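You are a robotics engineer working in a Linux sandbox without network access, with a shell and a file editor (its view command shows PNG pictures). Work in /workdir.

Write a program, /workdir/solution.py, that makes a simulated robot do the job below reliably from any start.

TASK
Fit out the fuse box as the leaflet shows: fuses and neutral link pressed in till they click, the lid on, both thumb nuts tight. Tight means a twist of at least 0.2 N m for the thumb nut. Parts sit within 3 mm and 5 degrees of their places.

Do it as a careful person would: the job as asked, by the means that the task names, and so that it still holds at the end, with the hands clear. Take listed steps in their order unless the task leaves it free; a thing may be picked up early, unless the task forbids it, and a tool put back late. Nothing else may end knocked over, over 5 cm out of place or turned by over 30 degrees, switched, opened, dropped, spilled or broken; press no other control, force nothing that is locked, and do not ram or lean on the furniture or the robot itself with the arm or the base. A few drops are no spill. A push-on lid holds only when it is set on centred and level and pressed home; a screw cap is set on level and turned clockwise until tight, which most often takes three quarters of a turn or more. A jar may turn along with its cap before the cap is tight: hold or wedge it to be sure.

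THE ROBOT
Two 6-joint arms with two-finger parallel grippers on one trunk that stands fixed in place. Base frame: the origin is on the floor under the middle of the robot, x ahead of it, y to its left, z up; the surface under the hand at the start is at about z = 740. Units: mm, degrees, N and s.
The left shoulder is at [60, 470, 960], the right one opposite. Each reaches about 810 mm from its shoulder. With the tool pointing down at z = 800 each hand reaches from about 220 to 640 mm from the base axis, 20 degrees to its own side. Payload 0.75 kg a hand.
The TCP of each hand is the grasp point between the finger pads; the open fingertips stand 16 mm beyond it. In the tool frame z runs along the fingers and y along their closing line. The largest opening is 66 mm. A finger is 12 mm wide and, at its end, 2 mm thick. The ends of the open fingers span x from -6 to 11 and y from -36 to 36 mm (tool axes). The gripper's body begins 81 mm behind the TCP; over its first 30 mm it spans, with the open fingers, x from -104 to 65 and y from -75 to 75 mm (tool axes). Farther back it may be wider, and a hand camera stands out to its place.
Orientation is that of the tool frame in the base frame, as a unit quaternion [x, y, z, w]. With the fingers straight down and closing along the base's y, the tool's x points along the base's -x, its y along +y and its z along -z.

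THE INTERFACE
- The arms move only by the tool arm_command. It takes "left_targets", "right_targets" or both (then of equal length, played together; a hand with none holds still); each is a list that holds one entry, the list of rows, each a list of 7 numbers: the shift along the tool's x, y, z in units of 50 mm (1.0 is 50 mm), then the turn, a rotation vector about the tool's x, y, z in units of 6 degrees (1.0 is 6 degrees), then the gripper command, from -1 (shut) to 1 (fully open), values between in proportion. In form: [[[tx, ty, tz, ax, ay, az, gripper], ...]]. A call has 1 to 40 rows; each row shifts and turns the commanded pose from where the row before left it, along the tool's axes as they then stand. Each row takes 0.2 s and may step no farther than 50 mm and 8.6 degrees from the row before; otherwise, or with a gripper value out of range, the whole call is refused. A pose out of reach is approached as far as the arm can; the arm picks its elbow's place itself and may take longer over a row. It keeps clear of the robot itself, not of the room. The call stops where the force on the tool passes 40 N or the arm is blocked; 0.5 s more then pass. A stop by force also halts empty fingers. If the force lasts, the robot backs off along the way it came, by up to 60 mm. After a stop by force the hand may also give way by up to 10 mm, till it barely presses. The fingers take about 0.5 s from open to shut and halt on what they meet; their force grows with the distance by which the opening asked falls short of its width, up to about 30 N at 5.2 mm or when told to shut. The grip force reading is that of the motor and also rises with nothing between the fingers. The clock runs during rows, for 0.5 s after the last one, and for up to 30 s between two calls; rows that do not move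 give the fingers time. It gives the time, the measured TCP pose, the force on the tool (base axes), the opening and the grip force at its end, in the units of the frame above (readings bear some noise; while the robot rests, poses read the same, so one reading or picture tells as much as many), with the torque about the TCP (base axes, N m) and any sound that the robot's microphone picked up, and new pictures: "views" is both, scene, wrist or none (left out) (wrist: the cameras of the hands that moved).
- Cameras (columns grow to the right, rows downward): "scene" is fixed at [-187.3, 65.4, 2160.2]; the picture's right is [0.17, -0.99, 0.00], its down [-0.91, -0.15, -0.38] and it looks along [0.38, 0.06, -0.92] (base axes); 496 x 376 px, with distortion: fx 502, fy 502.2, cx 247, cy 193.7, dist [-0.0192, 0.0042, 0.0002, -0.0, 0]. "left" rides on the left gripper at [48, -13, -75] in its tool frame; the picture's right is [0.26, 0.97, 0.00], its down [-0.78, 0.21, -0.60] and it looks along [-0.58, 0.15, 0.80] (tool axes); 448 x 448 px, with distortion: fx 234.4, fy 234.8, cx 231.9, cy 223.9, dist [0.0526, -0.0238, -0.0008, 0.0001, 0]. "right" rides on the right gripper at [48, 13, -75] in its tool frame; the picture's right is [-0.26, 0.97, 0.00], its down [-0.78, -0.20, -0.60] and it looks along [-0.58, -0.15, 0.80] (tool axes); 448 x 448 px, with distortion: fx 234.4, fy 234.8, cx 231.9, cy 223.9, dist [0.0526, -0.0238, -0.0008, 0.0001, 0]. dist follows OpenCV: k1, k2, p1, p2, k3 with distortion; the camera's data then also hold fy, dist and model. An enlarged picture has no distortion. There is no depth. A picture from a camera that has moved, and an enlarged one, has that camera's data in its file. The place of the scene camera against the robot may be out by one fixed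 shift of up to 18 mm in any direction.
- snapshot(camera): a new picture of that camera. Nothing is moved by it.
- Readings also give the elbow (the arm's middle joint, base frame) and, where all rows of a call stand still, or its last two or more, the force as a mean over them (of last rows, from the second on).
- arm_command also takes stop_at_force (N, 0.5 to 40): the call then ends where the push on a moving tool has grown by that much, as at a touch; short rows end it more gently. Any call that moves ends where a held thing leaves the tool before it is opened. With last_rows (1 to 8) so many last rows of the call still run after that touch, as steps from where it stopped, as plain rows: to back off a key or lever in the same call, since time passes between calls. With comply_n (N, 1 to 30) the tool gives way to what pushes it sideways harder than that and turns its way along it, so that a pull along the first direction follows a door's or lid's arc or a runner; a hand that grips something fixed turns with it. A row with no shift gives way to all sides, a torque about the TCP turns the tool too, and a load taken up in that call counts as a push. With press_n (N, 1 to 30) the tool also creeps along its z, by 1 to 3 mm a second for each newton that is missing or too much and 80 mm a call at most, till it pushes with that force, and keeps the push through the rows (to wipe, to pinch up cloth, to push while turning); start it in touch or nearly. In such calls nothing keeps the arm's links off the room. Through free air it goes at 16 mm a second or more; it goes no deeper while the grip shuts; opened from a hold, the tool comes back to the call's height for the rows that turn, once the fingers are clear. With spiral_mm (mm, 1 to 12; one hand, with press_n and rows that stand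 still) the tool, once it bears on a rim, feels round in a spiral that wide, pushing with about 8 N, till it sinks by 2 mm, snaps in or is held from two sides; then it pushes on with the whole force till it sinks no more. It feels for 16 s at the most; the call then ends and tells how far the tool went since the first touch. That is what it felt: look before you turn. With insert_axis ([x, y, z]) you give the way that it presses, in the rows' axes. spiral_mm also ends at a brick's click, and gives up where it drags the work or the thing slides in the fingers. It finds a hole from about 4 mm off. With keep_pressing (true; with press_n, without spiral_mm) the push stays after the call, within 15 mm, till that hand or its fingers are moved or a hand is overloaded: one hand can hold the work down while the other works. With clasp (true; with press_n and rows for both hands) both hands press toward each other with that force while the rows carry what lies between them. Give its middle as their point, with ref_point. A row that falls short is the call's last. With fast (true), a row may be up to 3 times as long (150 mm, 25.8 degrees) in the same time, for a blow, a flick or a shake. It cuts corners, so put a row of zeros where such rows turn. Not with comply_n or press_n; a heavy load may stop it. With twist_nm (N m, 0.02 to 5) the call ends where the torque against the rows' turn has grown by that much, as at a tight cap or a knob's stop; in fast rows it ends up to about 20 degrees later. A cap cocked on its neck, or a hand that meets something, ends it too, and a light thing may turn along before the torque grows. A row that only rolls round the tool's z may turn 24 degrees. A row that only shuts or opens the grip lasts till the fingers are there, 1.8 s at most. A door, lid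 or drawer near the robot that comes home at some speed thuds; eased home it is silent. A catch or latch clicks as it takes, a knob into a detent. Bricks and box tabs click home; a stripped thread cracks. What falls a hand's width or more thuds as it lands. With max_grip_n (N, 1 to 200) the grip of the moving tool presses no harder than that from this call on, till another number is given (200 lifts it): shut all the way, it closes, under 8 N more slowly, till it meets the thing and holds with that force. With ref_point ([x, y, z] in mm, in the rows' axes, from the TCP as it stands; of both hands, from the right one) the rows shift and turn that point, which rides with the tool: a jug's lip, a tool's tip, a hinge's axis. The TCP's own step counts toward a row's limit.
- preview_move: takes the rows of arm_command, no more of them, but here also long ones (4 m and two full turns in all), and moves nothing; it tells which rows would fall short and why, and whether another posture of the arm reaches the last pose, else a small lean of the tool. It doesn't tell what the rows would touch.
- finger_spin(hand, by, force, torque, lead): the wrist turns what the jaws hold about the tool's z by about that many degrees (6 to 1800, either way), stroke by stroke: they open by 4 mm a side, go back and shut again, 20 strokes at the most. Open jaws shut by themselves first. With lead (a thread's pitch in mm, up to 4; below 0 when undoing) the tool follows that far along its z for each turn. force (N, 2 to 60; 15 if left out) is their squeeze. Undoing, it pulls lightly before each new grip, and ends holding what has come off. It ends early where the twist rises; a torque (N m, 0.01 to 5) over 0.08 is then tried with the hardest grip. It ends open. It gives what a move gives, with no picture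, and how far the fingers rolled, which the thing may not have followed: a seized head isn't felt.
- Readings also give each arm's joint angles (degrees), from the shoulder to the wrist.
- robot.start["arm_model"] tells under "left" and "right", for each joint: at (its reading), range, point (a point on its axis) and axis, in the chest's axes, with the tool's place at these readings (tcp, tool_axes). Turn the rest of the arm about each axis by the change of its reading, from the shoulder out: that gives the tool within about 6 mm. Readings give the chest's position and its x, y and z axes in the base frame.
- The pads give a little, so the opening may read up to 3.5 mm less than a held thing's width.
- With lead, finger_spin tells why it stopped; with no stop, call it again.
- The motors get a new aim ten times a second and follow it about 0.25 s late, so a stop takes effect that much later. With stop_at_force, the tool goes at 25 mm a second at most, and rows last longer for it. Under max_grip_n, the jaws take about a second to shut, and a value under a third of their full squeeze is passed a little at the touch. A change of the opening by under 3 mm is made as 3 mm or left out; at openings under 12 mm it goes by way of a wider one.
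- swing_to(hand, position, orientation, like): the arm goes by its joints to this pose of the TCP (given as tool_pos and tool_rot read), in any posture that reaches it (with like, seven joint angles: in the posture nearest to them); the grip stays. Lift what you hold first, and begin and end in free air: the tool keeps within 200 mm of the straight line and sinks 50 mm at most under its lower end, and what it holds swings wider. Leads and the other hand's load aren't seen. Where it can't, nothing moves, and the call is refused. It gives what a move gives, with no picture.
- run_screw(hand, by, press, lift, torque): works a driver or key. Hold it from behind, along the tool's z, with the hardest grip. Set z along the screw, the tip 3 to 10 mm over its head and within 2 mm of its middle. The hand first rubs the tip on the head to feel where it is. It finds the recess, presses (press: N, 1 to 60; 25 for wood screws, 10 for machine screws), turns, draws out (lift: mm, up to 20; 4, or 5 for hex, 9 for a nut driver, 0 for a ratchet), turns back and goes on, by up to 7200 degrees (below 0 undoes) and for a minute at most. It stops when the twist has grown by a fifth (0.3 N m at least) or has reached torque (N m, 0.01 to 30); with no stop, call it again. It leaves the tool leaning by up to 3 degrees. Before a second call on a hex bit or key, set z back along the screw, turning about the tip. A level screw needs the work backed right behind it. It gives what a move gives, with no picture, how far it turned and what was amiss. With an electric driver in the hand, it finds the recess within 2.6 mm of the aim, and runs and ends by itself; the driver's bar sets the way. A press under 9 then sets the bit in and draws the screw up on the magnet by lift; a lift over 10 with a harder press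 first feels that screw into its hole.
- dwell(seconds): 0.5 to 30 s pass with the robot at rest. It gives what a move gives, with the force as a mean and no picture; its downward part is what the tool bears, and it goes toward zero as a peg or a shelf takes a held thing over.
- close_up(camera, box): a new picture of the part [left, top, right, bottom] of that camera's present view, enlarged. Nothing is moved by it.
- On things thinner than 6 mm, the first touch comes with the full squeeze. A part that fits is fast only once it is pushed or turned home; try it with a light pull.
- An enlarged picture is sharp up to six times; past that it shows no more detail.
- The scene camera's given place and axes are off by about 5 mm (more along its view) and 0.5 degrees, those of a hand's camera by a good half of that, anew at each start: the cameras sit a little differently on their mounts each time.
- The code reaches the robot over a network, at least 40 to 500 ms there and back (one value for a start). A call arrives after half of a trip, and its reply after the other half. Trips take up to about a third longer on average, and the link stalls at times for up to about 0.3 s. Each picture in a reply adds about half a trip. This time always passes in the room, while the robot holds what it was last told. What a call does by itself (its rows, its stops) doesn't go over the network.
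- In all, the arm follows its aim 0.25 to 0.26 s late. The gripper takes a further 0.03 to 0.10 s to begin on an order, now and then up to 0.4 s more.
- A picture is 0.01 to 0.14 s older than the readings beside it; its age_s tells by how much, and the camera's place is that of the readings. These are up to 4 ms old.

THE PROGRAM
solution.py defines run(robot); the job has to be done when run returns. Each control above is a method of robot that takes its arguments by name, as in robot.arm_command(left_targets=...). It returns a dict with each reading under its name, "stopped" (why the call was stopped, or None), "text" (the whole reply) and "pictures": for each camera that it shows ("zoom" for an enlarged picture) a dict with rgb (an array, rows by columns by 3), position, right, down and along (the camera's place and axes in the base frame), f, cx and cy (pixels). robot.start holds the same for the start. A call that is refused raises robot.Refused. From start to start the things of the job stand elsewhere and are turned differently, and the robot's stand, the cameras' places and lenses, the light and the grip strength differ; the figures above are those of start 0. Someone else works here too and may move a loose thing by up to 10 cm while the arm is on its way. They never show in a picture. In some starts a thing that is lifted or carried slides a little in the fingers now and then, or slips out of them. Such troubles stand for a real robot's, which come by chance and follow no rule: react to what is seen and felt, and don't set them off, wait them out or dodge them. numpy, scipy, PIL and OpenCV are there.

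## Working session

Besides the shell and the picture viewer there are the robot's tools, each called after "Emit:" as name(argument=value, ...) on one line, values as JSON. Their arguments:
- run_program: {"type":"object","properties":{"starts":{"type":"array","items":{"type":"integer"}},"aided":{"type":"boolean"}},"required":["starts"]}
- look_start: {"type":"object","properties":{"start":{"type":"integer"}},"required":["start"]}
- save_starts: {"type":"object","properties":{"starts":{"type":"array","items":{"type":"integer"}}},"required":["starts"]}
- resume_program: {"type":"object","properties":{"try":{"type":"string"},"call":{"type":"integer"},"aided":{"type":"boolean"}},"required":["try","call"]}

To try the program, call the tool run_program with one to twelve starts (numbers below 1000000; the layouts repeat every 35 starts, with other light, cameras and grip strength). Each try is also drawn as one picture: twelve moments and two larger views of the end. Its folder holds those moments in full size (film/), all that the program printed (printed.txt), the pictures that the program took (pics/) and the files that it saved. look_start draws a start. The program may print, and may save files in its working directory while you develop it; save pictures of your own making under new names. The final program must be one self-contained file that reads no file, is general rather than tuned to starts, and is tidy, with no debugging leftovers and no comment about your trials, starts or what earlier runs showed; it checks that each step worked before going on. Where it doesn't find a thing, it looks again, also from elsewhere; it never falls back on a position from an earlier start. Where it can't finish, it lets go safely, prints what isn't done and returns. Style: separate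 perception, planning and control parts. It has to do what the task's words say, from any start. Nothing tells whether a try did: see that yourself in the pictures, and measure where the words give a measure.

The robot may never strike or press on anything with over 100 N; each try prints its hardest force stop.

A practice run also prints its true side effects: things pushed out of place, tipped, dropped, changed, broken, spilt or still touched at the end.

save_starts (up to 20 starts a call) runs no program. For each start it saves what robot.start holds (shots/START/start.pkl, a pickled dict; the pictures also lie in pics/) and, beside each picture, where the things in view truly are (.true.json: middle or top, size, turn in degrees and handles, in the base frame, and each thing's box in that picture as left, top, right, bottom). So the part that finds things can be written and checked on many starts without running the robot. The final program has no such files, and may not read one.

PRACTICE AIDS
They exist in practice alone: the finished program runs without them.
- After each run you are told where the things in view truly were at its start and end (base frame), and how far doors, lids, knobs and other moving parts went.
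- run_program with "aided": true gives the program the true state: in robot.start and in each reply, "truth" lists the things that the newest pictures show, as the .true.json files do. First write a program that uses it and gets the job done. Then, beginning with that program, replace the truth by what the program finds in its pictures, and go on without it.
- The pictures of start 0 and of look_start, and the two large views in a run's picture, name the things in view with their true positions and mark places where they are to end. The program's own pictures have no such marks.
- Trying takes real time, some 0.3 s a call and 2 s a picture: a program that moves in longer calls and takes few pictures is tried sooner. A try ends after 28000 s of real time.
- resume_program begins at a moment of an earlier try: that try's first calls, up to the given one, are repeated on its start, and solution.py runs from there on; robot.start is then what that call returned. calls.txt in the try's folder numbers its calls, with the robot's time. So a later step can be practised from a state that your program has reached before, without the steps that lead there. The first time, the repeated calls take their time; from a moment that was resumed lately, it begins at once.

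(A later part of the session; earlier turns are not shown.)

```bash
cd /workdir && cat src/70_job.py
```

```text
# =====================================================================================
# The job: the leaflet's steps, each done, checked and, if need be, done again.
# =====================================================================================

ON_TABLE, IN_HAND, IN_SEAT = spread(9, 9, 0.2, 0.2, 0.2, 12), spread(3, 0.4, 4, 1, 11, 0.8), spread(2, 2, 6, 3, 3, 2)
SWEEP = np.array([(250, 600), (280, 330), (550, 560), (550, 250), (280, 60), (550, -20), (280, -250), (550, -280)])
ROUND_NUT, NUT_GAP, TIGHT = pose((0, 0, 6.5 + TIP[2]), DOWN), 46.0, 0.4


class Job:
    def __init__(self, robot):
        self.robot, self.world = robot, World()
        readers = []
        self.hands = {side: Hand(robot, side, self.world, readers) for side in SIDES}
        self.planner = Planner(self.world, {side: hand.drive.kinematics for side, hand in self.hands.items()})
        self.done, self.upset = [], False

    # ---- getting about

    def terrain(self, hand):
        """What a hand and its load have to keep clear of."""
        other = self.other(hand)
        return self.planner.terrain([hand.load, other.load], aloft=[] if other.parked else other.solids())

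    def travel(self, hand, T, terrain):
        last = hand.tool.reading_for(T) + hand.tool.offsets
        if not np.isfinite(last).all():
            raise Trouble("out of reach")
        path = self.planner.path(hand.side, hand.drive.posture + hand.tool.offsets, last, hand.bulk(), terrain)
        hand.follow(path - hand.tool.offsets)

    def clear_above(self, hand, T, terrain, pulls=(0,)):
        """The pose, raised until the hand and its load have room all round, and drawn toward the shoulder by
        the first of the pulls that brings it within reach."""
        inward = unit((hand.drive.kinematics.shoulder - T[:3, 3]) * (1, 1, 0))
        poses = np.array([[pose(pull * inward + rise * EZ) @ T for pull in pulls] for rise in range(0, 150, 5)])
        reached = hand.reaches(poses)
        poses = poses[np.arange(len(poses)), reached.argmax(axis=1)][reached.any(axis=1)]
        if not len(poses):
            raise Trouble("out of reach")
        return poses[np.argmax(np.minimum(terrain.level(poses, hand.bulk()), 4))]

    def go_above(self, hand, T):
        terrain = self.terrain(hand)
        self.travel(hand, self.clear_above(hand, T, terrain, range(0, 70, 5)), terrain)

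    def withdraw(self, hand):
        """Lifts the hand straight up until it has room."""
        hand.line(self.clear_above(hand, shift(z=20) @ hand.pose, self.planner.terrain([hand.load])), 8.0)

    def park(self, hand):
        """Takes a hand out to its side, clear of the other arm and of the scene camera's view."""
        if not hand.parked:
            sign = 1 if hand.side == "left" else -1
            arm = hand.drive.kinematics
            q = arm.inverse(pose((220, 760 * sign, 1100), rot(60 * sign * EZ) @ DOWN))
            q[5] = np.clip(hand.drive.posture[5], -90, 90)
            self.travel(hand, arm.forward(q), self.terrain(hand))
            hand.parked = True

    def other(self, hand):
        return self.hands[SIDES[hand.side == "left"]]

    # ---- looking

    def fingers(self):
        return [hand.fingers() for hand in self.hands.values() if not hand.parked]

    def look(self, hand, thing, leeway):
        """Takes a picture and updates the box and a thing from it. Tells whether the thing was seen.
        If the other hand is watching, that has the first say."""
        watched = self.other(hand).watching and self.look(self.other(hand), thing, 2 * leeway)
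        view = hand.picture()
        for landmark in [self.world.box, *(lid for lid in self.world.all(LID) if lid.seat)]:
            self.world.observe(view, hand.camera, landmark, self.fingers())
        return self.world.observe(view, hand.camera, thing, self.fingers(), None if watched else leeway) or watched

    def peer(self, hand, point, distance, way=-EZ):
        """Takes an empty hand to where its camera has a point in view. Tells whether there is such a place."""
        terrain = self.terrain(hand)
        tools = self.planner.viewpoints(hand.side, hand.mount, point, distance, terrain, way)
        if len(tools):
            hand.open(FULL_GAP)
            self.travel(hand, tools[0], terrain)
        return len(tools) > 0

    def watch(self, hand, target):
        """Posts the other hand where it sees the face of a plate that the holding hand sees only edge on."""
        watcher, middle = self.other(hand), apply(target, hand.load.shape.centre) + 25 * EZ
        across = target[:3, 1] * np.sign(target[:3, 1] @ (middle - watcher.drive.kinematics.shoulder))
        watcher.watching = self.peer(watcher, middle, 250, unit(across - 0.7 * EZ))

    def examine(self, hand, thing):
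        """Has a close look at a thing that is to be picked up. Tells whether it lies as was thought."""
        world, view, before = self.world, hand.picture(), thing.pose
        world.observe(view, hand.camera, world.box, self.fingers())
        fit = world.locate(view, hand.camera, thing, self.fingers(), ON_TABLE)
        if thing.parent is None and world.recognise(view, hand.camera, thing, self.fingers(), fit):
            return False
        if fit.count < FEW_POINTS or fit.support < SEEN:
            raise Trouble(f"the {thing.kind.name} isn't where it was")
        world.update(view, hand.camera, thing, fit, ON_TABLE)
        for other in world.things:
            gap = np.linalg.norm((other.pose - thing.pose)[:2, 3]) - other.shape.radius - thing.shape.radius
            if other.known and other is not thing and other.kind.grips and other.seat is None and gap < 15:
                world.observe(view, hand.camera, other, self.fingers())
        return np.linalg.norm(between(before, thing.pose)) < 14

    def overhead_view(self):
        """The table from above, joined from enlarged pictures of the scene camera."""
        whole = View(self.robot.snapshot(camera="scene")["pictures"]["scene"])
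        points = np.array([(x, y, TABLE_Z) for x in range(200, 741, 20) for y in range(-470, 771, 20)])
        pixels = whole.project(apply(inv(whole.pose), points))
        pixels, size = pixels[whole.shows(pixels, 0)], whole.size * whole.f / 1500
        views = [whole]
        for left in np.arange(pixels[:, 0].min(), pixels[:, 0].max(), size[0] - 3):
            rows = pixels[(pixels[:, 0] >= left) & (pixels[:, 0] < left + size[0]), 1]
            for upper in np.arange(rows.min(), rows.max(), size[1] - 3):
                corner = np.minimum((left, upper), whole.size - size)
                reply = self.robot.close_up(camera="scene", box=np.r_[corner, corner + size].astype(int).tolist())
                views.append(View(reply["pictures"]["zoom"]))
        return top_view(views)

    def survey(self):
        """Checks from above that the loose things are where they were, and finds those that aren't."""
        world = self.world
        for hand in self.hands.values():
            self.park(hand)
        top = self.overhead_view()
        if world.table is None:
            world.overhead.put(None, top.pose, spread(12, 0.5))
        top.pose = world.overhead.pose
        arms = [(Shape(solids, 50.0), T) for hand in self.hands.values() for solids, T in hand.solids()]
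        for thing in world.things:
            if thing.known and thing.parent is None and thing is not world.box:
                thing.known = world.observe(top, world.overhead, thing, arms, ON_TABLE) is not False
        finder = world.discover(top, world.overhead, arms)
        if world.table is None:
            corners = top.rays(cv2.convexHull(cv2.findNonZero(finder.table))[:, 0]) * top.f
            world.table = apply(top.pose, corners)[:, :2].astype(np.float32)

    def sweep(self):
        """Looks over the table with the hands' cameras while a thing is missing, first where it was last."""
        world, spots = self.world, list(SWEEP)
        while spots:
            missing = [thing for thing in world.things if not thing.known]
            if not missing:
                break
            if missing[0].pose[2, 3] > 0:
                spots.sort(key=lambda spot: np.linalg.norm(spot - missing[0].pose[:2, 3]))
            spot = spots.pop(0)
            hand = self.hands["left" if spot[1] > 0 else "right"]
            self.park(self.other(hand))
            if self.peer(hand, np.r_[spot, TABLE_Z], 290):
                view = hand.picture()
                world.observe(view, hand.camera, world.box, self.fingers())
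                world.discover(top_view([view]), hand.camera, self.fingers(), 1.2 * FAIR_MATCH)

    def calibrate(self, hand, thing, looks):
        """Ties a hand, its camera and the scene camera together by looking at a thing from several sides."""
        self.park(self.other(hand))
        terrain, rolls = self.planner.terrain(), []
        for T in self.planner.viewpoints(hand.side, hand.mount, apply(thing.pose, thing.shape.centre), 270, terrain):
            roll = hand.tool.reading_for(T)[5]
            if len(rolls) < looks and all(abs(roll - other) > 70 for other in rolls):
                rolls.append(roll)
                hand.open(FULL_GAP - 15 * len(rolls))
                self.travel(hand, T, terrain)
                view, fingers = hand.picture(), hand.fingers()
                fit = self.world.match(view, hand.camera, hand.tool, fingers[0], ())
                if fit.support > SEEN:
                    self.world.accept(view, hand.camera, hand.tool, fingers[0], fit)
                self.world.observe(view, hand.camera, thing, [hand.fingers()])
                for near in self.world.things:
                    if near.known and near is not thing and near.kind is not LEAFLET:
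                        self.world.observe(view, hand.camera, near, [hand.fingers()])

    # ---- handling

    def take(self, hand, thing, grip):
        """Picks a thing up. Returns with an empty hand if it doesn't lie as the plan supposed."""
        self.park(self.other(hand))
        approach = self.planner.approaches(hand.side, thing, [grip], self.planner.terrain([thing]))[1][0]
        hand.open(grip.to_take)
        self.go_above(hand, shift(z=25) @ thing.pose @ approach @ shift(z=-55))
        if not self.examine(hand, thing):
            return
        top = apply(thing.pose, thing.shape.points)[:, 2].max()
        rise = top + 9 - apply(thing.pose @ approach, TIP)[2]
        hand.line(shift(z=rise) @ thing.pose @ approach, 12.0)
        if not self.examine(hand, thing):
            return self.withdraw(hand)
        hand.settle(shift(z=rise) @ thing.pose @ approach, 2.0)
        thing.failed_grips.append(grip)
        if not hand.lower(thing.pose @ approach):
            raise Trouble(f"something is in the way of the fingers at the {thing.kind.name}")
        hand.settle(thing.pose @ approach, 1.3, 2)
        self.grasp(hand, thing, grip)
        thing.failed_grips.clear()
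        self.withdraw(hand)

    def grasp(self, hand, thing, grip):
        """Shuts the fingers on a thing. They centre it, and square it up unless they stay too far apart."""
        offset = between(np.eye(4), inv(thing.pose @ grip.pose) @ hand.pose)
        excess = hand.shut() - grip.width
        if not -5 < excess < 4.5 or hand.drive.gap < 0.3:
            raise Trouble(f"the fingers didn't close on the {thing.kind.name}")
        askew = np.clip(excess / 2.5, 0, 1)
        thing.put(hand.tool, inv(grip.pose @ nudge(np.eye(4), offset * (1, 0, 1, askew, 1, askew))),
                  spread(1.0, 0.6 + askew, 1.0, 1.5 + 3 * askew, 2.0, 1.2 + 3 * askew))
        hand.carry(thing, grip)

    def check_load(self, hand):
        """Looks at how the thing sits in the fingers now. Tells whether it was seen."""
        thing = hand.load
        if not hand.holds():
            raise Trouble(f"the {thing.kind.name} has left the fingers")
        pivot = lever(thing.local[:3, 3] - TIP + 6 * EZ)
        thing.doubt(pivot @ spread(0.3, 0.1, 0.3, 0.2, 0.6, 0.2) @ pivot.T)
        return any(self.look(hand, thing, times * pivot @ IN_HAND @ pivot.T) for times in (1, 5))

    def release(self, hand, gap, parent):
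        thing = hand.load
        thing.ride(parent)
        hand.carry(None)
        hand.open(gap)
        return thing

    def put_down(self, hand, target):
        """Sets the held thing down on the table."""
        thing = hand.load
        self.go_above(hand, shift(z=30) @ target @ inv(thing.local))
        seen = self.check_load(hand)
        T = target @ inv(thing.local)
        free = hand.lower(shift(z=6) @ T, 22.0)
        hand.line(shift(z=-3.5) @ T if free else hand.pose, 2.5, 0)
        self.release(hand, hand.grip.to_take, None)
        thing.doubt(spread(1.5, 1.5, 3, 4, 4, 2))
        thing.rest()
        thing.fallen |= not (seen and free)
        self.withdraw(hand)

    def hand_over(self, giver, move):
        """Passes the held thing to the other hand."""
        thing, taker, grip = giver.load, self.other(giver), move.onward
        self.travel(giver, move.target @ inv(thing.local), self.terrain(giver))
        self.check_load(giver)
        giver.settle(move.target @ inv(thing.local), 3.0)
        taker.open(grip.to_take + 6)
        poses = np.array([thing.pose @ grip.pose @ shift(z=-back) for back in (150, 120, 90)])
        self.travel(taker, poses[taker.reaches(poses).argmax()], self.terrain(taker))
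        taker.line(thing.pose @ grip.pose @ shift(z=-75), 16.0)
        for back in (28, 0):
            if not self.look(taker, thing, IN_HAND):
                raise Trouble(f"the {thing.kind.name} can't be seen in the other hand")
            taker.line(thing.pose @ grip.pose @ shift(z=-back), 9.0)
        taker.settle(thing.pose @ grip.pose, 1.2)
        self.grasp(taker, thing, grip)
        giver.carry(None)
        giver.open(20)
        giver.line(giver.pose @ shift(z=-70), 12.0)
        self.park(giver)

    def fit(self, hand, seat, target):
        """Brings the held thing into its seat."""
        thing, box = hand.load, self.world.box
        local = min((seat.pose @ twin for twin in thing.kind.twins),
                    key=lambda T: np.linalg.norm(between(box.pose @ T, target)[3:]))

        def goal(offset=np.eye(4)):
            """The tool's pose for the thing to be at an offset from its seat, by what is known now."""
            return box.pose @ local @ offset @ inv(thing.local)

        def miss():
            return inv(box.pose @ local) @ thing.pose

        if thing.kind is NUT:
            local = local @ turn(z=2 * ROLL_LIMIT - hand.roll_room(goal()))
            self.catch_thread(hand, seat, goal)
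            self.release(hand, hand.grip.to_take, box)
        else:
            if thing.kind is PARTITION and not self.other(hand).watching:
                self.go_above(hand, goal(shift(z=seat.entry + 25)))
                self.watch(hand, target)
            clicks = hand.drive.clicks
            self.enter(hand, seat, goal, miss)
            self.press(hand, seat, goal, miss, clicks)
            self.release(hand, hand.grip.to_leave, box)
            thing.doubt(spread(0.7, 1.0))
            self.withdraw(hand)
            if not seat.clicks:
                self.inspect(hand, seat, thing, miss)
        thing.seat = seat

    def inspect(self, hand, seat, thing, miss):
        """Makes sure that a thing sits in its seat, with a second look from elsewhere if it seems not to."""
        seen = self.look(hand, thing, IN_SEAT)
        if not (seen and seat.holds(miss())) and self.peer(hand, apply(thing.pose, thing.shape.centre), 130 + thing.shape.radius):
            seen = self.look(hand, thing, 4 * IN_SEAT)
        print(seat.name, seen, np.round(between(np.eye(4), miss()), 1))
        if seen is False and thing.kind is not PARTITION:
            self.lose(thing)
        if not (thing.known and seat.holds(miss())):
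            raise Trouble(f"the {thing.kind.name} doesn't sit in its place")

    def hover(self, hand, goal, offset):
        """Brings the held thing to an offset from its seat, just above the mouth, looking twice on the way."""
        self.go_above(hand, shift(z=15) @ goal(offset))
        if not self.check_load(hand) and hand.load.kind is not PARTITION:
            raise Trouble(f"the {hand.load.kind.name} has shifted in the fingers")
        hand.settle(shift(z=max(hand.above(goal(offset)), 8)) @ goal(offset), 4.0)
        if not hand.lower(shift(z=1) @ goal(offset), 30.0):
            raise Trouble(f"something is in the way of the {hand.load.kind.name}")
        self.check_load(hand)
        hand.settle(goal(offset), 1.2)

    def enter(self, hand, seat, goal, miss):
        """Leads the held thing into the mouth of its seat, more boldly each time that it meets the rim."""
        thing = hand.load
        terrain, costs = self.planner.terrain([thing]), dict(seat.LEAD_COSTS)
        for lead in costs:
            tools = np.array([goal(T) for T in seat.way_in(lead, 0)[::4]])
            each = self.planner.tool_costs(hand.side, tools, np.full(len(tools), hand.drive.gap), terrain, 0)
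            costs[lead] += np.minimum(each, 60).mean() + 100 * (not hand.reaches(tools).all())
        leads = sorted(costs, key=costs.get)
        for attempt in range(5):
            way = seat.way_in(leads[attempt % 2 if costs[leads[1]] < costs[leads[0]] + 5 else 0], 0.9 * attempt)
            self.hover(hand, goal, way[0])
            hand.trace([goal(T) for T in way[1:]], np.zeros((len(way) - 1, 3)))
            if self.check_load(hand) and seat.receives(miss(), way[-1]):
                return
            hand.line(shift(z=max(seat.entry + 12 - miss()[2, 3], 8)) @ hand.pose, push=0)
        raise Trouble(f"the {thing.kind.name} didn't enter")

    def press(self, hand, seat, goal, miss, clicks):
        """Slides the held thing down its seat and presses it home, harder if need be."""
        for _ in range(2):
            if hand.above(goal()) > 4 or np.linalg.norm(between(hand.pose, goal())[:2]) > 1.2:
                hand.line(goal(shift(z=min(3, hand.above(goal())))), 3.0, 0)
        hand.line(goal(shift(z=-1)), 2.0, 4.0, 3)
        for force in seat.presses:
            with contextlib.suppress(Trouble):
                hand.line(hand.pose, push=force, least=6)
            hand.ease()
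            self.check_load(hand)
            print(seat.name, "held", force, np.round(between(np.eye(4), miss()), 1), hand.drive.clicks - clicks)
            if hand.drive.clicks > clicks if seat.clicks else seat.holds(miss(), 0.65):
                return
            hand.line(goal(shift(z=miss()[2, 3] - 1)), push=4.0, least=3)
        hand.ease()
        if not seat.holds(miss(), 0.4 if seat.clicks else 1.5):
            raise Trouble(f"the {hand.load.kind.name} didn't go home")

    def catch_thread(self, hand, seat, goal):
        """Sets the held nut on its stud and gives it a first turn, after which it has to resist a pull."""
        for _ in range(4):
            self.hover(hand, goal, shift(z=seat.entry + 4))
            hand.line(goal(shift(z=seat.entry - 4)), 2.0, 2.0)
            hand.roll(hand.roll_room(), twist_nm=TIGHT / 2)
            low = hand.pose
            hand.line(low, push=-9.0, least=4)
            if hand.above(low) < 3.5:
                return hand.line(low, push=0, least=3)
            hand.line(shift(z=12) @ hand.pose, push=0)
        raise Trouble("the thumb nut didn't catch on its thread")

    def regrip(self, hand, seat, squeeze):
        """Rolls the open fingers back round a nut on its stud, keeping them centred, and shuts them again."""
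        T = self.world.box.pose @ seat.pose @ ROUND_NUT
        hand.open(NUT_GAP)
        hand.settle(T @ turn(z=heading(inv(T) @ hand.pose)), 2.5, 3)
        if not hand.roll(hand.roll_room() - 2 * ROLL_LIMIT, twist_nm=0.5):
            raise Trouble("something is in the way of the fingers round the thumb nut")
        hand.settle(T @ turn(z=heading(inv(T) @ hand.pose)), 1.2, 3)
        if abs(hand.shut(squeeze) - NUT_WIDTH + 1.5) > 3.5:
            raise Trouble("the fingers didn't close on the thumb nut")

    def screw_down(self, hand, seat):
        """Runs a nut down with a light grip, which slips when it is home, and tightens it with a firm one."""
        for _ in range(16):
            self.regrip(hand, seat, 12.0)
            if not hand.roll(hand.roll_room(), 12.0, twist_nm=0.1):
                self.regrip(hand, seat, FULL_SQUEEZE)
                for step in range(8):
                    hand.roll(6.0, 3.5)
                    if hand.drive.twist > (TIGHT if step < 6 else 0.8 * TIGHT):
                        return
        raise Trouble("the thumb nut doesn't get tight")

    def tighten(self, nut):
        """Screws a nut that has caught on its stud all the way down."""
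        seat, T = nut.seat, self.world.box.pose @ nut.seat.pose @ ROUND_NUT
        hand = min(self.hands.values(), key=lambda h: (h.parked, np.linalg.norm(h.drive.kinematics.shoulder - T[:3, 3])))
        if hand.parked:
            hand.open(NUT_GAP)
            self.go_above(hand, shift(z=30) @ T @ turn(z=hand.roll_room(T) - 2 * ROLL_LIMIT))
            if not self.look(hand, nut, IN_SEAT):
                self.lose(nut)
                raise Trouble("the thumb nut has come off")
        self.screw_down(hand, seat)
        hand.open(NUT_GAP)
        nut.put(self.world.box, seat.pose, spread(1.0, 1.0))
        self.withdraw(hand)
        seen = self.look(hand, nut, IN_SEAT)
        print(seat.name, seen, np.round(between(seat.pose, nut.local), 1))

    @staticmethod
    def lose(thing):
        thing.known, thing.fallen, thing.seat = False, True, None
        thing.ride(None)

    def recover(self):
        """Gets the hands free after a step went wrong, and takes stock. A partition is kept in the hand, as
        it wouldn't stand on the table."""
        for hand in self.hands.values():
            if hand.parked:
                continue
            if hand.load and not hand.holds():
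                self.lose(hand.load)
                hand.carry(None)
            if hand.load is None and hand.drive.jaws < -0.99:
                hand.open(max(hand.drive.gap + 7, 14))
            self.withdraw(hand)
        self.unload(but=PARTITION)
        if not self.held():
            self.survey()
            self.sweep()

    def unload(self, but=None):
        for thing, (side, grip) in self.held().items():
            place = None if thing.kind is but else self.planner.resting_place(side, thing, grip)
            if place is not None:
                self.put_down(self.hands[side], place)

    # ---- the steps

    def held(self):
        return {hand.load: (hand.side, hand.grip) for hand in self.hands.values() if hand.load}

    def choose(self, seat):
        """The first move for the thing that is easiest to bring to a seat, and that thing."""
        held = self.held()
        options = [(self.planner.next_move(thing, seat, self.planner.terrain([thing]), held.get(thing)), thing)
                   for thing in held or self.world.all(seat.kind) if thing.known and thing.seat is None]
        options = [option for option in options if option[0]]
        if not options:
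            raise Trouble(f"no way to bring a {seat.kind.name} to its seat")
        return min(options, key=lambda option: option[0].cost)

    def carry(self, seat, move, thing):
        hand = self.hands[move.side]
        if hand.load is None:
            self.take(hand, thing, move.grip)
        if hand.load is None:
            return
        if move.final:
            self.fit(hand, seat, move.target)
        elif move.onward:
            self.hand_over(hand, move)
        else:
            self.put_down(hand, move.target)

    def advance(self, seat):
        """Makes the next move toward filling a seat. Tells whether it is done."""
        for thing in self.world.things:
            if thing.seat is seat:
                if thing.kind is NUT:
                    self.tighten(thing)
                return True
        self.carry(seat, *self.choose(seat))
        return False

    def ready_nuts(self):
        """Moves a nut that the lid would be in the way of. Tells whether there was none."""
        world, planner = self.world, self.planner
        lidded = [(LID.shape.solids, world.box.pose @ LID_SEAT.pose)]
        for nut, seat in zip(world.all(NUT), STEPS[-1]):
            if nut.known and self.held().keys() <= {nut}:
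                later = planner.terrain([nut, *world.all(LID)], lidded)
                early = planner.next_move(nut, seat, planner.terrain([nut]), self.held().get(nut), later)
                late = planner.next_move(nut, seat, later)
                if early and not early.final and (self.held() or late is None or early.cost < late.cost - 3):
                    self.carry(seat, early, nut)
                    return False
        return True

    def persist(self, name, step):
        """Repeats a step until it is done, and recovers from trouble in between. Tells whether it got done."""
        setbacks = 0
        for _ in range(16):
            try:
                if self.upset:
                    self.recover()
                self.upset = False
                if step():
                    return True
            except Trouble as trouble:
                print(f"{name}: {trouble}")
                setbacks, self.upset = setbacks + 1, True
                if setbacks > 5:
                    break
        return False

    def get_ready(self):
        """Finds the things and tunes both hands to the pictures."""
        self.survey()
        if not (self.world.rack.known and self.world.box.known):
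            raise Trouble("the fuse box or the rack isn't to be seen")
        self.calibrate(self.hands["right"], self.world.rack, 2)
        self.calibrate(self.hands["left"], self.world.box, 3)
        self.sweep()
        return True

    def let_go(self):
        """Puts down whatever is still held and takes the hands away."""
        self.unload()
        for hand in self.hands.values():
            self.park(hand)
        return True

    def work(self):
        seats = list(itertools.chain(*STEPS))
        if self.world.table is not None or self.persist("getting ready", self.get_ready):
            for seat in seats:
                if seat in self.done:
                    continue
                if seat is LID_SEAT:
                    self.persist("thumb nuts", self.ready_nuts)
                if not self.persist(seat.name, lambda: self.advance(seat)):
                    break
                self.done.append(seat)
        self.persist("letting go", self.let_go)
        left = [seat.name for seat in seats if seat not in self.done]
        print("Not done: " + ", ".join(left) if left else "The fuse box is fitted out.")


def run(robot):
    Job(robot).work()
```

```bash
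cd /workdir && cat src/55_planner.py src/25_kinds.py
```

```text
# =====================================================================================
# Planning: which hand takes a thing by which grip, where it puts it, and by what path.
# =====================================================================================

SIDES = ("left", "right")
DOWN = np.diag([-1.0, 1.0, -1.0])
MARGINS = np.array([1, 3, 6, 10, 16])
FINGER_COSTS, BODY_COSTS = np.array([np.inf, 5, 1.5, 0.3, 0, 0]), np.array([np.inf, np.inf, 12, 3, 1, 0])
MOVE_COST = 8.0


class Gripper:
    """The room that a gripper takes, in the tool's frame."""

    SECTIONS = ((16, -3, 10, 0, 2), (-25, -16, 18, 3, 18.5), (-43, -25, 29, 5, 25), (-75, -25, 27, 6, 26))
    BRACKET = ((-25, -83), (-40, -83), (-104, -92), (-116, -113), (-74, -135), (14, -131), (14, -98))
    BODY = [block(21, 75, (-99, -74), FINGER), block((20, 64), 26, (-96, -68), FINGER),
            Solid([(x, y, z) for x, z in BRACKET for y in (-26, 26)], FINGER), block(38, 38, (-245, -130), FINGER)]

    def __init__(self):
        finger = self.fingers(0)
        self.finger = np.vstack([finger[0].skin(5), finger[1].skin(10), finger[2].skin(14)])
        body = np.vstack([solid.skin(16 if solid.points[:, 2].min() < -140 else 10) for solid in self.BODY])
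        self.body = body[np.min([solid.distance(body) for solid in self.BODY], axis=0) > -1]

    def fingers(self, gap):
        return [Solid([(x, s * (gap / 2 + y), z) for z, x0, x1, y0, y1 in pair for x in (x0, x1) for y in (y0, y1)], FINGER)
                for s in (1, -1) for pair in zip(self.SECTIONS, self.SECTIONS[1:])]

    def finger_points(self, gap):
        one = self.finger + (0, gap / 2, 0)
        return np.vstack([one, one * (1, -1, 1)])

    def points(self, gap):
        return np.vstack([self.finger_points(gap), self.body])

    def solids(self, gap):
        return self.fingers(gap) + self.BODY


GRIPPER = Gripper()


class Terrain:
    """The heights over the table of (solids, pose) pairs, widened by each of the margins, and such pairs
    aloft, which may also be passed beneath."""

    CORNER, SIZE = np.array([-200.0, -1000.0]), np.array([1200, 2000])

    def __init__(self, bodies, aloft=()):
        self.heights, self.aloft = np.zeros(self.SIZE, np.int16), aloft
        for solids, T in bodies:
            for solid in solids:
                self.draw(solid, shift(*-self.CORNER, -TABLE_Z) @ T)
        layers = [self.heights]
        for more in np.diff(MARGINS, prepend=0):
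            layers.append(cv2.dilate(layers[-1], disc(more)) + np.int16(more))
        self.layers = np.stack(layers[1:], axis=-1).reshape(-1, len(MARGINS))

    def draw(self, solid, T):
        corners = apply(T, solid.points)
        cells = np.clip(corners[:, :2].round().astype(np.int32), 0, self.SIZE - 1).astype(np.int32)
        low, high = cells.min(axis=0), cells.max(axis=0) + 1
        mask = cv2.fillConvexPoly(np.zeros(high - low, np.uint8), cv2.convexHull((cells - low)[:, ::-1].copy()), 1)
        x, y = np.ogrid[low[0]:high[0], low[1]:high[1]]
        top = np.full(mask.shape, corners[:, 2].max())
        for a, b, c, d in solid.planes @ inv(T):
            if c > 0.3:
                top = np.minimum(top, -(a * x + b * y + d) / c)
        window = self.heights[low[0]:high[0], low[1]:high[1]]
        window[:] = np.maximum(window, np.round(top) * mask)

    def level(self, poses, points):
        """For each pose, how many of the margins all of its points keep."""
        poses = np.reshape(poses, (-1, 4, 4))
        mapped = (shift(*-self.CORNER, -TABLE_Z) @ poses).astype(np.float32)
        columns, levels = np.c_[points, np.ones(len(points))].T.astype(np.float32), np.zeros(len(poses), int)
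        for first in range(0, len(poses), 500):
            x, y, z = (mapped[first:first + 500, k] @ columns for k in range(3))
            cells = (np.clip(x + 0.5, 0, self.SIZE[0] - 1).astype(np.int32) * self.SIZE[1]
                     + np.clip(y + 0.5, 0, self.SIZE[1] - 1).astype(np.int32))
            levels[first:first + 500] = (self.layers[cells] <= z[..., None]).all(axis=1).sum(axis=1)
        for (solids, T), k in itertools.product(self.aloft, np.flatnonzero(levels)):
            local = apply(inv(T) @ poses[k], points)
            levels[k] = min(levels[k], np.sum(min(solid.distance(local).min() for solid in solids) > 2 * MARGINS))
        return levels

    def room(self, outline):
        """How far each cell is from the table's outline and from anything that stands on it."""
        table = cv2.fillConvexPoly(np.zeros(self.SIZE, np.uint8), (outline - self.CORNER)[:, ::-1].astype(np.int32), 1)
        return cv2.distanceTransform(table * (self.heights == 0), cv2.DIST_L2, 5)


def strain(q):
    """The cost of postures: it grows toward the ends of the joints' ranges and is infinite close to them."""
    values = np.stack([q[..., 1], -q[..., 1], -q[..., 2], q[..., 2], np.abs(q[..., 3]), -q[..., 4], q[..., 4],
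                       np.abs(q[..., 5])], axis=-1)
    easy, hard, limit = np.array([(50, 64, 66.5), (70, 95, 95), (-62, -33, -30), (150, 168, 168), (70, 150, 150),
                                  (-32, -14, -12), (105, 120, 120), (125, 163, 163)]).T
    share = np.maximum((values - easy) / (hard - easy), 0)
    return np.where(np.all(values <= limit, axis=-1), 4 * np.square(share).sum(axis=-1), np.inf)


class Move:
    """A hand carries a thing by a grip to a target pose: its seat, a place on the table, or one in the air,
    where the other hand takes it over by the grip onward."""

    def __init__(self, cost, side, grip, target, final=False, onward=None):
        self.cost, self.side, self.grip, self.target, self.final, self.onward = cost, side, grip, target, final, onward


class Planner:
    def __init__(self, world, arms):
        self.world, self.arms = world, arms
        self.stands = [([block((-200, 118), 480, (-220, -115), FINGER), lathe(0, 0, ((-115, 100), (60, 100)), FINGER)],
                        pose(arm.shoulder)) for arm in arms.values()]

    def terrain(self, but=(), more=(), aloft=()):
        return Terrain([(shape.solids, T) for shape, T in self.world.bodies(but)] + self.stands + list(more), aloft)

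    def tool_costs(self, side, tools, gaps, terrain, rise=40.0):
        """The cost of standing at tool poses, and of rising from them, with the fingers open by gaps."""
        arm = self.arms[side]
        costs = strain(arm.inverse(tools))
        costs[~np.isfinite(arm.inverse(shift(z=rise) @ tools)[:, 2])] = np.inf
        alive = np.isfinite(costs)
        costs[alive] += BODY_COSTS[terrain.level(tools[alive], GRIPPER.body)]
        for gap in np.unique(gaps):
            alive = np.isfinite(costs) & (gaps == gap)
            costs[alive] += FINGER_COSTS[terrain.level(tools[alive], GRIPPER.finger_points(gap))]
        return costs

    def hold_costs(self, side, poses, grips, terrain, fitting=False):
        """The cost of holding a thing at each pose (rows) by each grip (columns)."""
        tools = np.asarray(poses)[:, None] @ np.array([grip.pose for grip in grips])
        lean = np.degrees(np.arccos(np.clip(-tools[..., 2, 2], -1, 1)))
        own = np.array([grip.cost if grip.fits or not fitting else np.inf for grip in grips])
        costs = np.where((np.abs(tools[..., 2, 1]) < 0.2) & (lean < 63), own + (1 + fitting) * (lean / 33) ** 2, np.inf)
        gaps = np.array([grip.to_leave if fitting else grip.to_take for grip in grips])
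        alive = np.isfinite(costs)
        costs[alive] += self.tool_costs(side, tools[alive], np.broadcast_to(gaps, alive.shape)[alive], terrain)
        return costs

    def fit_costs(self, side, seat, goals, grips, terrain):
        """Like hold_costs, for leading a thing into a seat by the best of its ways in."""
        costs = self.hold_costs(side, goals, grips, terrain, True)
        if not seat.half:
            return costs
        slanted = [self.hold_costs(side, np.array(goals) @ seat.way_in(lead, 0)[4], grips, terrain, True) + cost
                   for lead, cost in seat.LEAD_COSTS.items()]
        return (costs + np.min(slanted, axis=0)) / 2

    def approaches(self, side, thing, grips, terrain):
        """The cost of picking a thing up by each grip, and the tool's pose for it in the thing's frame.
        If need be, a small thing on the table is approached askew."""
        middle = apply(thing.pose, thing.shape.centre)
        skews = np.array((0, -14, 14) if thing.parent is None and thing.shape.radius < 60 else (0,))
        poses = np.array([shift(*middle) @ turn(z=skew) @ shift(*-middle) @ thing.pose for skew in skews])
        costs = self.hold_costs(side, poses, grips, terrain) + 0.8 * np.abs(skews)[:, None]
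        costs += [5 * sum(np.allclose(grip.pose[:3, 2:], other.pose[:3, 2:], atol=0.1) for other in thing.failed_grips)
                  for grip in grips]
        return costs.min(axis=0), inv(thing.pose) @ poses[costs.argmin(axis=0)] @ np.array([grip.pose for grip in grips])

    def spare_places(self, kind, rests, terrain, count=24):
        """Poses on free parts of the table, as near as may be to where both hands reach, and their costs."""
        spots = np.array(list(itertools.product(range(220, 620, 10), range(-400, 640, 10))))
        room = terrain.room(self.world.table)
        lies = [turn(z=yaw) @ pose(-apply(rest, kind.shape.centre) * (1, 1, 0)) @ rest
                for rest, headings in rests if headings for yaw in range(0, 360, 30)]
        spare = []
        for lie in lies:
            cells = (spots - terrain.CORNER)[:, None] + 5 * np.unique(np.round(apply(lie, kind.hull)[:, :2] / 5), axis=0)
            spare.append(room[tuple(cells.astype(int).transpose(2, 0, 1))].min(axis=1))
        costs = np.where(np.array(spare) > 15, 35 / np.maximum(spare, 1), np.inf)
        order = costs.min(axis=0) + np.abs(spots[:, 1]) / 100 + np.abs(spots[:, 0] - 300) / 150
        poses, pose_costs = [], []
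        for _ in range(count):
            best = np.argmin(order)
            if np.isfinite(order[best]):
                order[np.linalg.norm(spots - spots[best], axis=1) < 42] = np.inf
                for k in np.flatnonzero(np.isfinite(costs[:, best])):
                    poses.append(shift(*spots[best], TABLE_Z) @ lies[k])
                    pose_costs.append(costs[k, best])
        return np.reshape(poses, (-1, 4, 4)), np.array(pose_costs)

    def resting_place(self, side, thing, grip):
        """A pose on the table at which a held thing can be left, or None."""
        terrain = self.terrain([thing])
        places, costs = self.spare_places(thing.kind, thing.kind.lies(thing.fallen), terrain)
        costs = costs + self.hold_costs(side, places, [grip], terrain)[:, 0] + 10 * (places[:, 2, 2] < 0.99)
        return places[costs.argmin()] if np.isfinite(costs).any() else None

    def next_move(self, thing, seat, terrain, held=None, later=None):
        """The first move of the cheapest way to bring a thing to its seat, or None. held is the (side, grip)
        by which it is held already; later is the terrain at the time of the last move, if that differs."""
        grips = thing.kind.grips
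        goals = [self.world.box.pose @ seat.pose @ twin for twin in thing.kind.twins]

        def taking(ground):
            if held:
                return {side: np.array([0 if (side, grip) == held else np.inf for grip in grips]) for side in SIDES}
            return {side: self.approaches(side, thing, grips, ground)[0] for side in SIDES}

        later = later or terrain
        fits = {side: self.fit_costs(side, seat, goals, grips, later) for side in SIDES}
        moves = self.cheapest(taking(later), fits, grips, goals, final=True)
        if not (moves and moves[0].cost < 2 * MOVE_COST):
            moves += (self.handover if thing.kind is PARTITION else self.relay)(thing, taking(terrain), fits, later)
        return min(moves, key=lambda move: move.cost, default=None)

    @staticmethod
    def cheapest(takes, leaves, grips, targets, final=False):
        """The best move of each hand that has one, the cheapest first."""
        moves = []
        for side in SIDES:
            total = takes[side] + leaves[side] + MOVE_COST
            if total.size and np.isfinite(total.min()):
                target, grip = np.unravel_index(total.argmin(), total.shape)
                moves.append(Move(total.min(), side, grips[grip], targets[target], final))
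        return sorted(moves, key=lambda move: move.cost)

    def relay(self, thing, takes, fits, terrain):
        """Moves to a place on the table from which the seat is reached in one or two more."""
        kind = thing.kind
        places, place_costs = self.spare_places(kind, kind.lies(thing.fallen), terrain)
        if not len(places):
            return []
        holds = {side: self.hold_costs(side, places, kind.grips, terrain) for side in SIDES}
        onward = {side: fits[side].min(axis=0) for side in SIDES}
        for _ in range(2):
            to_go = place_costs + MOVE_COST + np.min([(holds[side] + onward[side]).min(axis=1) for side in SIDES], axis=0)
            leaves = {side: holds[side] + to_go[:, None] for side in SIDES}
            onward = {side: np.minimum(onward[side], leaves[side].min(axis=0)) for side in SIDES}
        return self.cheapest(takes, leaves, kind.grips, places)

    def handover(self, thing, takes, fits, terrain):
        """Moves to a place in the air, where the other hand takes the thing over."""
        kind = thing.kind
        places = np.array([shift(x, y, TABLE_Z + 150) @ turn(z=yaw) @ turn(y=pitch) for x in (260, 330) for y in (-50, 0, 50)
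                           for yaw in range(0, 360, 30) for pitch in (-20, -10, 0, 10, 20)])
        holds = {side: self.hold_costs(side, places, kind.grips, terrain) for side in SIDES}
        ways = np.array([grip.pose[:3, 2] for grip in kind.grips])
        moves = []
        for giver, taker in (SIDES, SIDES[::-1]):
            ends = takes[giver][:, None] + fits[taker].min(axis=0) + np.where(ways @ ways.T < 0.35, 0, np.inf)
            pairs = np.argwhere(np.isfinite(ends))
            between_ends = holds[giver][:, pairs[:, 0]] + holds[taker][:, pairs[:, 1]]
            totals = ends[tuple(pairs.T)] + between_ends.min(axis=0) + 2 * MOVE_COST
            for k in np.argsort(totals)[:np.isfinite(totals).sum()]:
                first, second = (kind.grips[index] for index in pairs[k])
                if self.hands_apart(first, second):
                    moves.append(Move(totals[k], giver, first, places[between_ends[:, k].argmin()], onward=second))
                    break
        return moves

    @staticmethod
    def hands_apart(first, second):
        for one, other in ((first, second), (second, first)):
            T = inv(other.pose) @ one.pose
            body, fingers = apply(T, GRIPPER.body), apply(T, GRIPPER.finger_points(one.to_take))
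            if any(solid.distance(body).min() < 18 for solid in GRIPPER.BODY):
                return False
            if any(solid.distance(fingers).min() < 9 for solid in GRIPPER.solids(other.to_take)):
                return False
        return True

    def viewpoints(self, side, mount, point, distance, terrain, way=-EZ):
        """Tool poses from which the hand's camera, looking about a given way, has a point above the fingers in
        its picture; the best first."""
        away = unit((point - self.arms[side].shoulder) * (1, 1, 0))
        sight = unit(mount[:3, 2] + 0.8 * EZ)
        tools, costs = [], []
        for outward, yaw, raised in itertools.product((0, 20, 40, 60), range(0, 360, 30), (0, 15, 30)):
            R = rot(outward * np.cross(away, EZ)) @ rot(yaw * EZ) @ DOWN @ rot(raised * EY)
            tools.append(pose(point - R @ (mount[:3, 3] + distance * sight), R))
            costs.append((angle(R @ sight, way) / 20) ** 2 + (angle(R[:, 2], way) / 40) ** 2)
        tools = np.array(tools)
        costs = np.array(costs) + self.tool_costs(side, tools, np.full(len(tools), 66), terrain, 0)
        costs[terrain.level(tools, GRIPPER.points(66)) < len(MARGINS)] = np.inf
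        return tools[np.argsort(costs)[:np.isfinite(costs).sum()]]

    def raised(self, side, q, rise):
        """The posture with the tool higher by rise, and drawn toward the shoulder if need be."""
        arm = self.arms[side]
        T = arm.forward(q)
        inward = unit((arm.shoulder - T[:3, 3]) * (1, 1, 0))
        for pull in range(0, 200, 10) if rise > 0 else ():
            higher = arm.inverse(pose(pull * inward + rise * EZ) @ T)
            if higher[2] > min(q[2], 35) and higher[4] > 8 and np.abs(higher - q)[[3, 5]].max() < 70:
                return np.clip(higher, arm.range[:, 0] + 5, arm.range[:, 1] - 5)
        return q

    def path(self, side, first, last, points, terrain):
        """Postures, a row apart, that lead points on the tool clear of the terrain."""
        arm = self.arms[side]
        lowest = [apply(arm.forward(q), points)[:, 2].min() - TABLE_Z for q in (first, last)]
        needed = terrain.level(arm.forward(np.array([first, last])), points).min()
        best = (-1, None)
        far = np.linalg.norm((arm.forward(first) - arm.forward(last))[:2, 3]) > 60
        for height in (0, 60, 100, 130, 170, 220, 300)[2 * int(far):]:
            corners = [first, self.raised(side, first, height - lowest[0]), self.raised(side, last, height - lowest[1]), last]
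            fine = np.vstack([np.linspace(a, b, 2 + int(4 * np.abs(b - a).max())) for a, b in zip(corners, corners[1:])])
            tools = arm.forward(fine)
            turns = Rotation.from_matrix(tools[:, :3, :3])
            rows = np.cumsum(np.r_[0, np.maximum(np.linalg.norm(np.diff(tools[:, :3, 3], axis=0), axis=1) / 36,
                                                 (turns[1:] * turns[:-1].inv()).magnitude() / RAD / 6.8)])
            level = terrain.level(tools[np.unique(np.searchsorted(rows, np.arange(0, rows[-1], 0.3)))], points).min(initial=needed)
            if level > best[0]:
                steps = np.r_[0.35, 0.7, np.ones(max(int(np.ceil(rows[-1])) - 2, 0)), 0.65, 0.3]
                marks = np.cumsum(steps) / steps.sum() * rows[-1]
                best = (level, np.array([np.interp(marks, rows, joint) for joint in fine.T]).T)
            if level >= needed:
                break
        return best[1]


# =====================================================================================
# The kinds of things: how they lie, how they are found and held, and where they belong.
# =====================================================================================

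TIP = np.array([3.5, 0.0, 16.0])


class Grip:
    """The tool's pose in a thing's frame and the width between the fingers. Only a grip that fits may
    be used to put the thing into the box."""

    def __init__(self, T, width, cost, fits):
        self.pose, self.width, self.cost, self.fits = T, width, cost, fits
        self.to_take, self.to_leave = min(width + 14, 66), min(max(width + 7, 14), 66)


def pinch(axis, width, tips, leans, way_in=-EZ, cost=0.0, fits=True, tip=TIP):
    """Grips that close along an axis with the fingertips at given points, leaning about that axis."""
    grips = []
    for point, lean, sign in itertools.product(tips, leans, SIGNS):
        z = rot(lean * axis) @ way_in
        R = np.c_[np.cross(sign * axis, z), sign * axis, z]
        grips.append(Grip(pose(point - R @ tip, R), width, cost, fits))
    return grips


class Kind:
    """mark is a patch to look for: its colour's name, its middle, its radius and how far off it may seem.
    rests are turns that leave the thing lying on a table, each with the headings to be told apart; in those
    of falls it lies only after a fall. twins are the headings at which it is the same again; after a flip
    it only looks much the same. Its weight is in N."""

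    def __init__(self, name, shape, mark, rests, grips=(), twins=(0, 180), falls=(), flips=(), weight=0.0):
        self.name, self.shape, self.grips, self.flips, self.weight = name, shape, grips, flips, weight
        self.colour, self.mark, self.mark_radius, self.slack = mark
        self.twins = [turn(z=a) for a in twins]
        self.hull = Solid(shape.points, GREY).skin(shape.radius / 6)
        self.rests, self.falls = ([(self.grounded(T), headings) for T, headings in lies] for lies in (rests, falls))

    def lies(self, fallen):
        return self.rests + self.falls * fallen

    def grounded(self, T):
        """The pose raised or lowered till the thing just touches the plane z = 0."""
        return shift(z=-apply(T, self.shape.points)[:, 2].min()) @ T

    def settled(self, T):
        """The pose on the table that a thing falls into from T."""
        ups = [(rest @ twin)[2, :3] for rest, _ in self.lies(True) for twin in self.twins]
        up = T[:3, :3] @ max(ups, key=lambda up: up @ T[2, :3])
        return shift(z=TABLE_Z) @ self.grounded(nudge(T, np.r_[0, 0, 0, unit(np.cross(up, EZ)) * angle(up, EZ)]))


UPRIGHT, ON_SIDE, ON_END, UPSIDE_DOWN = turn(), turn(x=90), turn(y=90), turn(x=180)
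HALF_ROUND, ALL_ROUND, FACING = range(0, 180, 12), range(0, 360, 12), range(-30, 31, 5)
LEANS = (-50, -40, -30, -20, -10, 0, 10, 20, 30, 40, 50)


def sideways(width, height, ahead, up):
    """Grips from foot to top on a thing that lies on its side. At the farthest lean the fingertips go
    ahead of its middle and up from it by so much."""
    return [grip for s in SIGNS for lean in (*LEANS, -45, 45) for grip in
            pinch(EZ, width, [(-s * ahead * lean / 50, -s * up * abs(lean) / 50, height)], [lean], s * EY, 1.0, False)]


def endways(width, y, z, leans, cost):
    """Grips on the two ends of a thing, beside its blades. At a lean of 90 they come straight at its side."""
    return [grip for s in SIGNS for grip in pinch(-s * EX, width, [(0, s * y, z)], leans, cost=cost, fits=False)]


def grommet_kind(name, half):
    return Kind(name, grommet_shape(half), ("black", (0, 0, 13), 12, 12), [(UPRIGHT, HALF_ROUND)],
                pinch(EY, 17.9, [(0, 0, 13)], LEANS) + pinch(EY, 17.9, [(0, 0, 18)], (*LEANS, -35, 35), cost=1.5)
                + pinch(EY, 17.9, [(-7, 0, 17), (7, 0, 17)], (-42, -36, 36, 42), cost=4.0)
                + pinch(EX, 2 * half, [(0, 0, 12)], LEANS[1::2], cost=3.0, fits=False)
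                + pinch(EX, 2 * half, [(0, 0, 13)], (-90, -50, -45, 45, 50, 90), cost=3.0, fits=False)
                + sideways(25.5, 12.75, 0, 0), falls=[(ON_SIDE, HALF_ROUND), (ON_END, HALF_ROUND)])


def cover_kind(name, colour):
    return Kind(name + " cover", cover_shape(colour), (name, (0, 0, 12), 35, 24), [(UPRIGHT, range(0, 180, 5))],
                pinch(EX, 43.4, [(0, 0, 12)], LEANS) + pinch(EY, 11.4, [(0, 0, 12)], LEANS)
                + pinch(EY, 11.4, [(-14, 0, 12), (14, 0, 12)], LEANS, cost=2.0)
                + pinch(EX, 43.4, [(0, 0, 15)], (-104, -56, -50, 50, 56, 104), cost=2.0, fits=False),
                falls=[(turn(x=104.4), range(0, 360, 5))])


BOX = Kind("fuse box", box_shape(), ("brown", (0, 0, 30), 55, 40), [(UPRIGHT, FACING)])
LEAFLET = Kind("leaflet", leaflet_shape(), ("pale", (40, 0, 80), 70, 130), [(UPRIGHT, FACING)])
RACK = Kind("rack", rack_shape(), ("brown", (0, 0, 25), 35, 25), [(UPRIGHT, FACING)])
WIDE_GROMMET, NARROW_GROMMET = grommet_kind("wide grommet", 27), grommet_kind("narrow grommet", 19)
FUSE = Kind("fuse", fuse_shape(), ("pale", (0, 0, 20), 16, 12),
            [(UPRIGHT, HALF_ROUND), (ON_SIDE, ALL_ROUND), (UPSIDE_DOWN, ())],
            pinch(EY, 28.2, [(0, 0, 23)], LEANS) + pinch(EY, 28.2, [(0, 0, 28)], LEANS, cost=1.0) + sideways(39.6, 20, 7, 5)
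            + endways(55.8, 5.5, 28.5, (40, 45, 50), 0.0) + endways(55.8, 8, 24, [70], 3.0)
            + endways(55.8, 8, 13, [110], 3.0) + endways(55.8, 7, 8, (120, 130, 140), 3.0),
            flips=[shift(z=40) @ UPSIDE_DOWN])
LINK = Kind("neutral link", link_shape(), ("blue", (0, 0, 22), 16, 9), [(UPRIGHT, HALF_ROUND), (ON_SIDE, ALL_ROUND)],
            pinch(EY, 13.6, [(0, 0, 31)], LEANS) + pinch(EX, 43.6, [(0, 0, 35)], (*LEANS, -45, 45), cost=0.5)
            + sideways(47.4, 24, -8, 0) + endways(43.6, 0, 36, (60, 75, 90), 1.0)
            + endways(54.4, 6, 6.5, (120, 130, 140), 4.0) + pinch(EY, 21.6, [(0, 0, 14)], (160, 180, 200), fits=False),
            falls=[(UPSIDE_DOWN, HALF_ROUND)])
PARTITION = Kind("partition", partition_shape(), ("brown", (0, 0, 33), 25, 12),
                 [(UPRIGHT, HALF_ROUND)], pinch(EY, 3, [(0, 0, 53)], LEANS)
                 + pinch(EY, 3, [(-15, 0, 53), (15, 0, 53)], LEANS, cost=1.0)
                 + pinch(EY, 3, [(-28, 0, 51), (28, 0, 51)], (*LEANS, -60, 60), cost=2.0, fits=False),
                 falls=[(ON_SIDE, HALF_ROUND)])
GREEN_COVER, YELLOW_COVER = cover_kind("green", GREEN), cover_kind("yellow", YELLOW)
LID = Kind("lid", lid_shape(), ("yellow", (-51, 0, LID_HEIGHT), 8, 4), [(UPRIGHT, range(0, 360, 5))],
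           pinch(EX, 15, [(0, 0, 61)], LEANS[1:-1]), twins=[0], weight=3.0)
NUT_WIDTH = 27.0
NUT = Kind("thumb nut", nut_shape(), ("red", (0, 0, 14), 9, 4), [(UPRIGHT, [0])],
           [grip for axis in (rot(a * EZ) @ EY for a in range(0, 180, 30))
            for grip in pinch(axis, NUT_WIDTH, [(0, 0, 5)], [0], tip=TIP * EZ)
            + pinch(axis, NUT_WIDTH, [(0, 0, 10)], (-45, -30, -15, 15, 30, 45), cost=1.0, fits=False)]
           + pinch(EX, NUT_WIDTH, [(0, 0, 12)], (-135, -90, 90, 135, 180), cost=1.0, fits=False), range(0, 360, 30),
           [(turn(x=49.8), range(0, 360, 20)), (ON_SIDE, range(0, 360, 20)), (UPSIDE_DOWN, [0])])


class Seat:
    """A place in the box for one thing. entry is how high above it the thing first has to fit. half is half
    the length of what goes in, where that fits closely from end to end."""

    LEAD_COSTS = {-8.0: 0.0, 8.0: 0.0, -5.0: 6.0, 5.0: 6.0}

    def __init__(self, name, kind, T, entry, presses=(12, 24, 31), half=0.0, clicks=False):
        self.name, self.kind, self.pose, self.entry, self.presses = name, kind, T, entry, presses
        self.half, self.clicks = half, clicks

    def receives(self, T, aim):
        """Whether a thing at a pose from the seat's is inside the mouth with both ends, as it was aimed to be."""
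        reach = self.half or min(self.kind.shape.high[0], 48)
        ends = np.array([(-reach, 0, 0), (reach, 0, 0)])
        offsets = apply(T, ends) - ends
        return np.abs(offsets[:, :2]).max() < 3.2 and offsets[:, 2].max() < max(aim[2, 3] + 4, self.entry - 9)

    @staticmethod
    def holds(T, share=1.0):
        """Whether a thing at a pose from the seat's is within a share of the tolerance. It can't be too low."""
        miss = between(np.eye(4), T)
        miss[2] = max(miss[2], 0)
        return np.linalg.norm(miss[:3]) < 3 * share and np.linalg.norm(miss[3:]) < 5 * share

    def way_in(self, lead, sway):
        """Poses, from the seat's, that lead the thing into the mouth. A close fit goes in by the corner at one
        end, which is then drawn up against its side of the mouth; lead is that end and how far it dips.
        A loose fit sways on its way down."""
        end, dip = np.sign(lead), abs(lead)
        if not self.half:
            phases, heights = np.linspace(0, 4 * np.pi, 17), np.linspace(5, -9, 17)
            return [shift(end * sway * np.sin(phase), 0.5 * sway * np.sin(phase / 2), self.entry + height)
                    for phase, height in zip(phases, heights)][::1 if sway else 4]
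        slant, beyond = np.degrees(np.arcsin(dip / 2 / self.half)), 2 + 0.5 * sway
        keys = ((0, -3, 5, 1), (4, -3, 1.5 - dip, 1), (8, beyond, 1 - dip, 1), (10, beyond, 1 - dip, 1),
                (14, beyond, -3 - dip, 0.5), (18, 0, -15, 0))
        rows, *columns = np.transpose(keys)
        return [shift(end * (self.half + x), 0, self.entry + z) @ turn(y=end * slant * share) @ shift(-end * self.half)
                for x, z, share in np.transpose([np.interp(np.arange(19), rows, column) for column in columns])]


ACROSS, FIRMLY = turn(z=90), (26, 32, 37, 42)
LID_SEAT = Seat("lid", LID, shift(z=WALL_TOP), 12.5)
STEPS = (
    [Seat("far left grommet", NARROW_GROMMET, shift(93.05, 30, 10) @ ACROSS, 26, FIRMLY, half=14),
     Seat("far right grommet", NARROW_GROMMET, shift(93.05, -34, 10) @ ACROSS, 26, FIRMLY, half=14),
     Seat("near grommet", WIDE_GROMMET, shift(-93.05, 0, 10) @ ACROSS, 26, FIRMLY, half=22)],
    [*(Seat(f"fuse L{k + 1}", FUSE, shift(0, y, 15.2), 27.5, FIRMLY, clicks=True) for k, y in enumerate(WAYS[:3])),
     Seat("neutral link", LINK, shift(0, WAYS[3], 15.2), 27.5, FIRMLY, clicks=True)],
    [Seat(f"partition {k + 1}", PARTITION, shift(0, y, 6), 22, half=44) for k, y in enumerate(sorted(GUIDES))],
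    [Seat("green cover", GREEN_COVER, shift(58, 0, 29.9) @ ACROSS, 13.2),
     Seat("yellow cover", YELLOW_COVER, shift(-58, 0, 29.9) @ ACROSS, 13.2)],
    [LID_SEAT],
    [Seat(name + " thumb nut", NUT, shift(x, y, WALL_TOP + LID_HEIGHT), STUD_TOP - WALL_TOP - LID_HEIGHT)
     for name, (x, y) in zip(("far", "near"), POSTS)],
)
```

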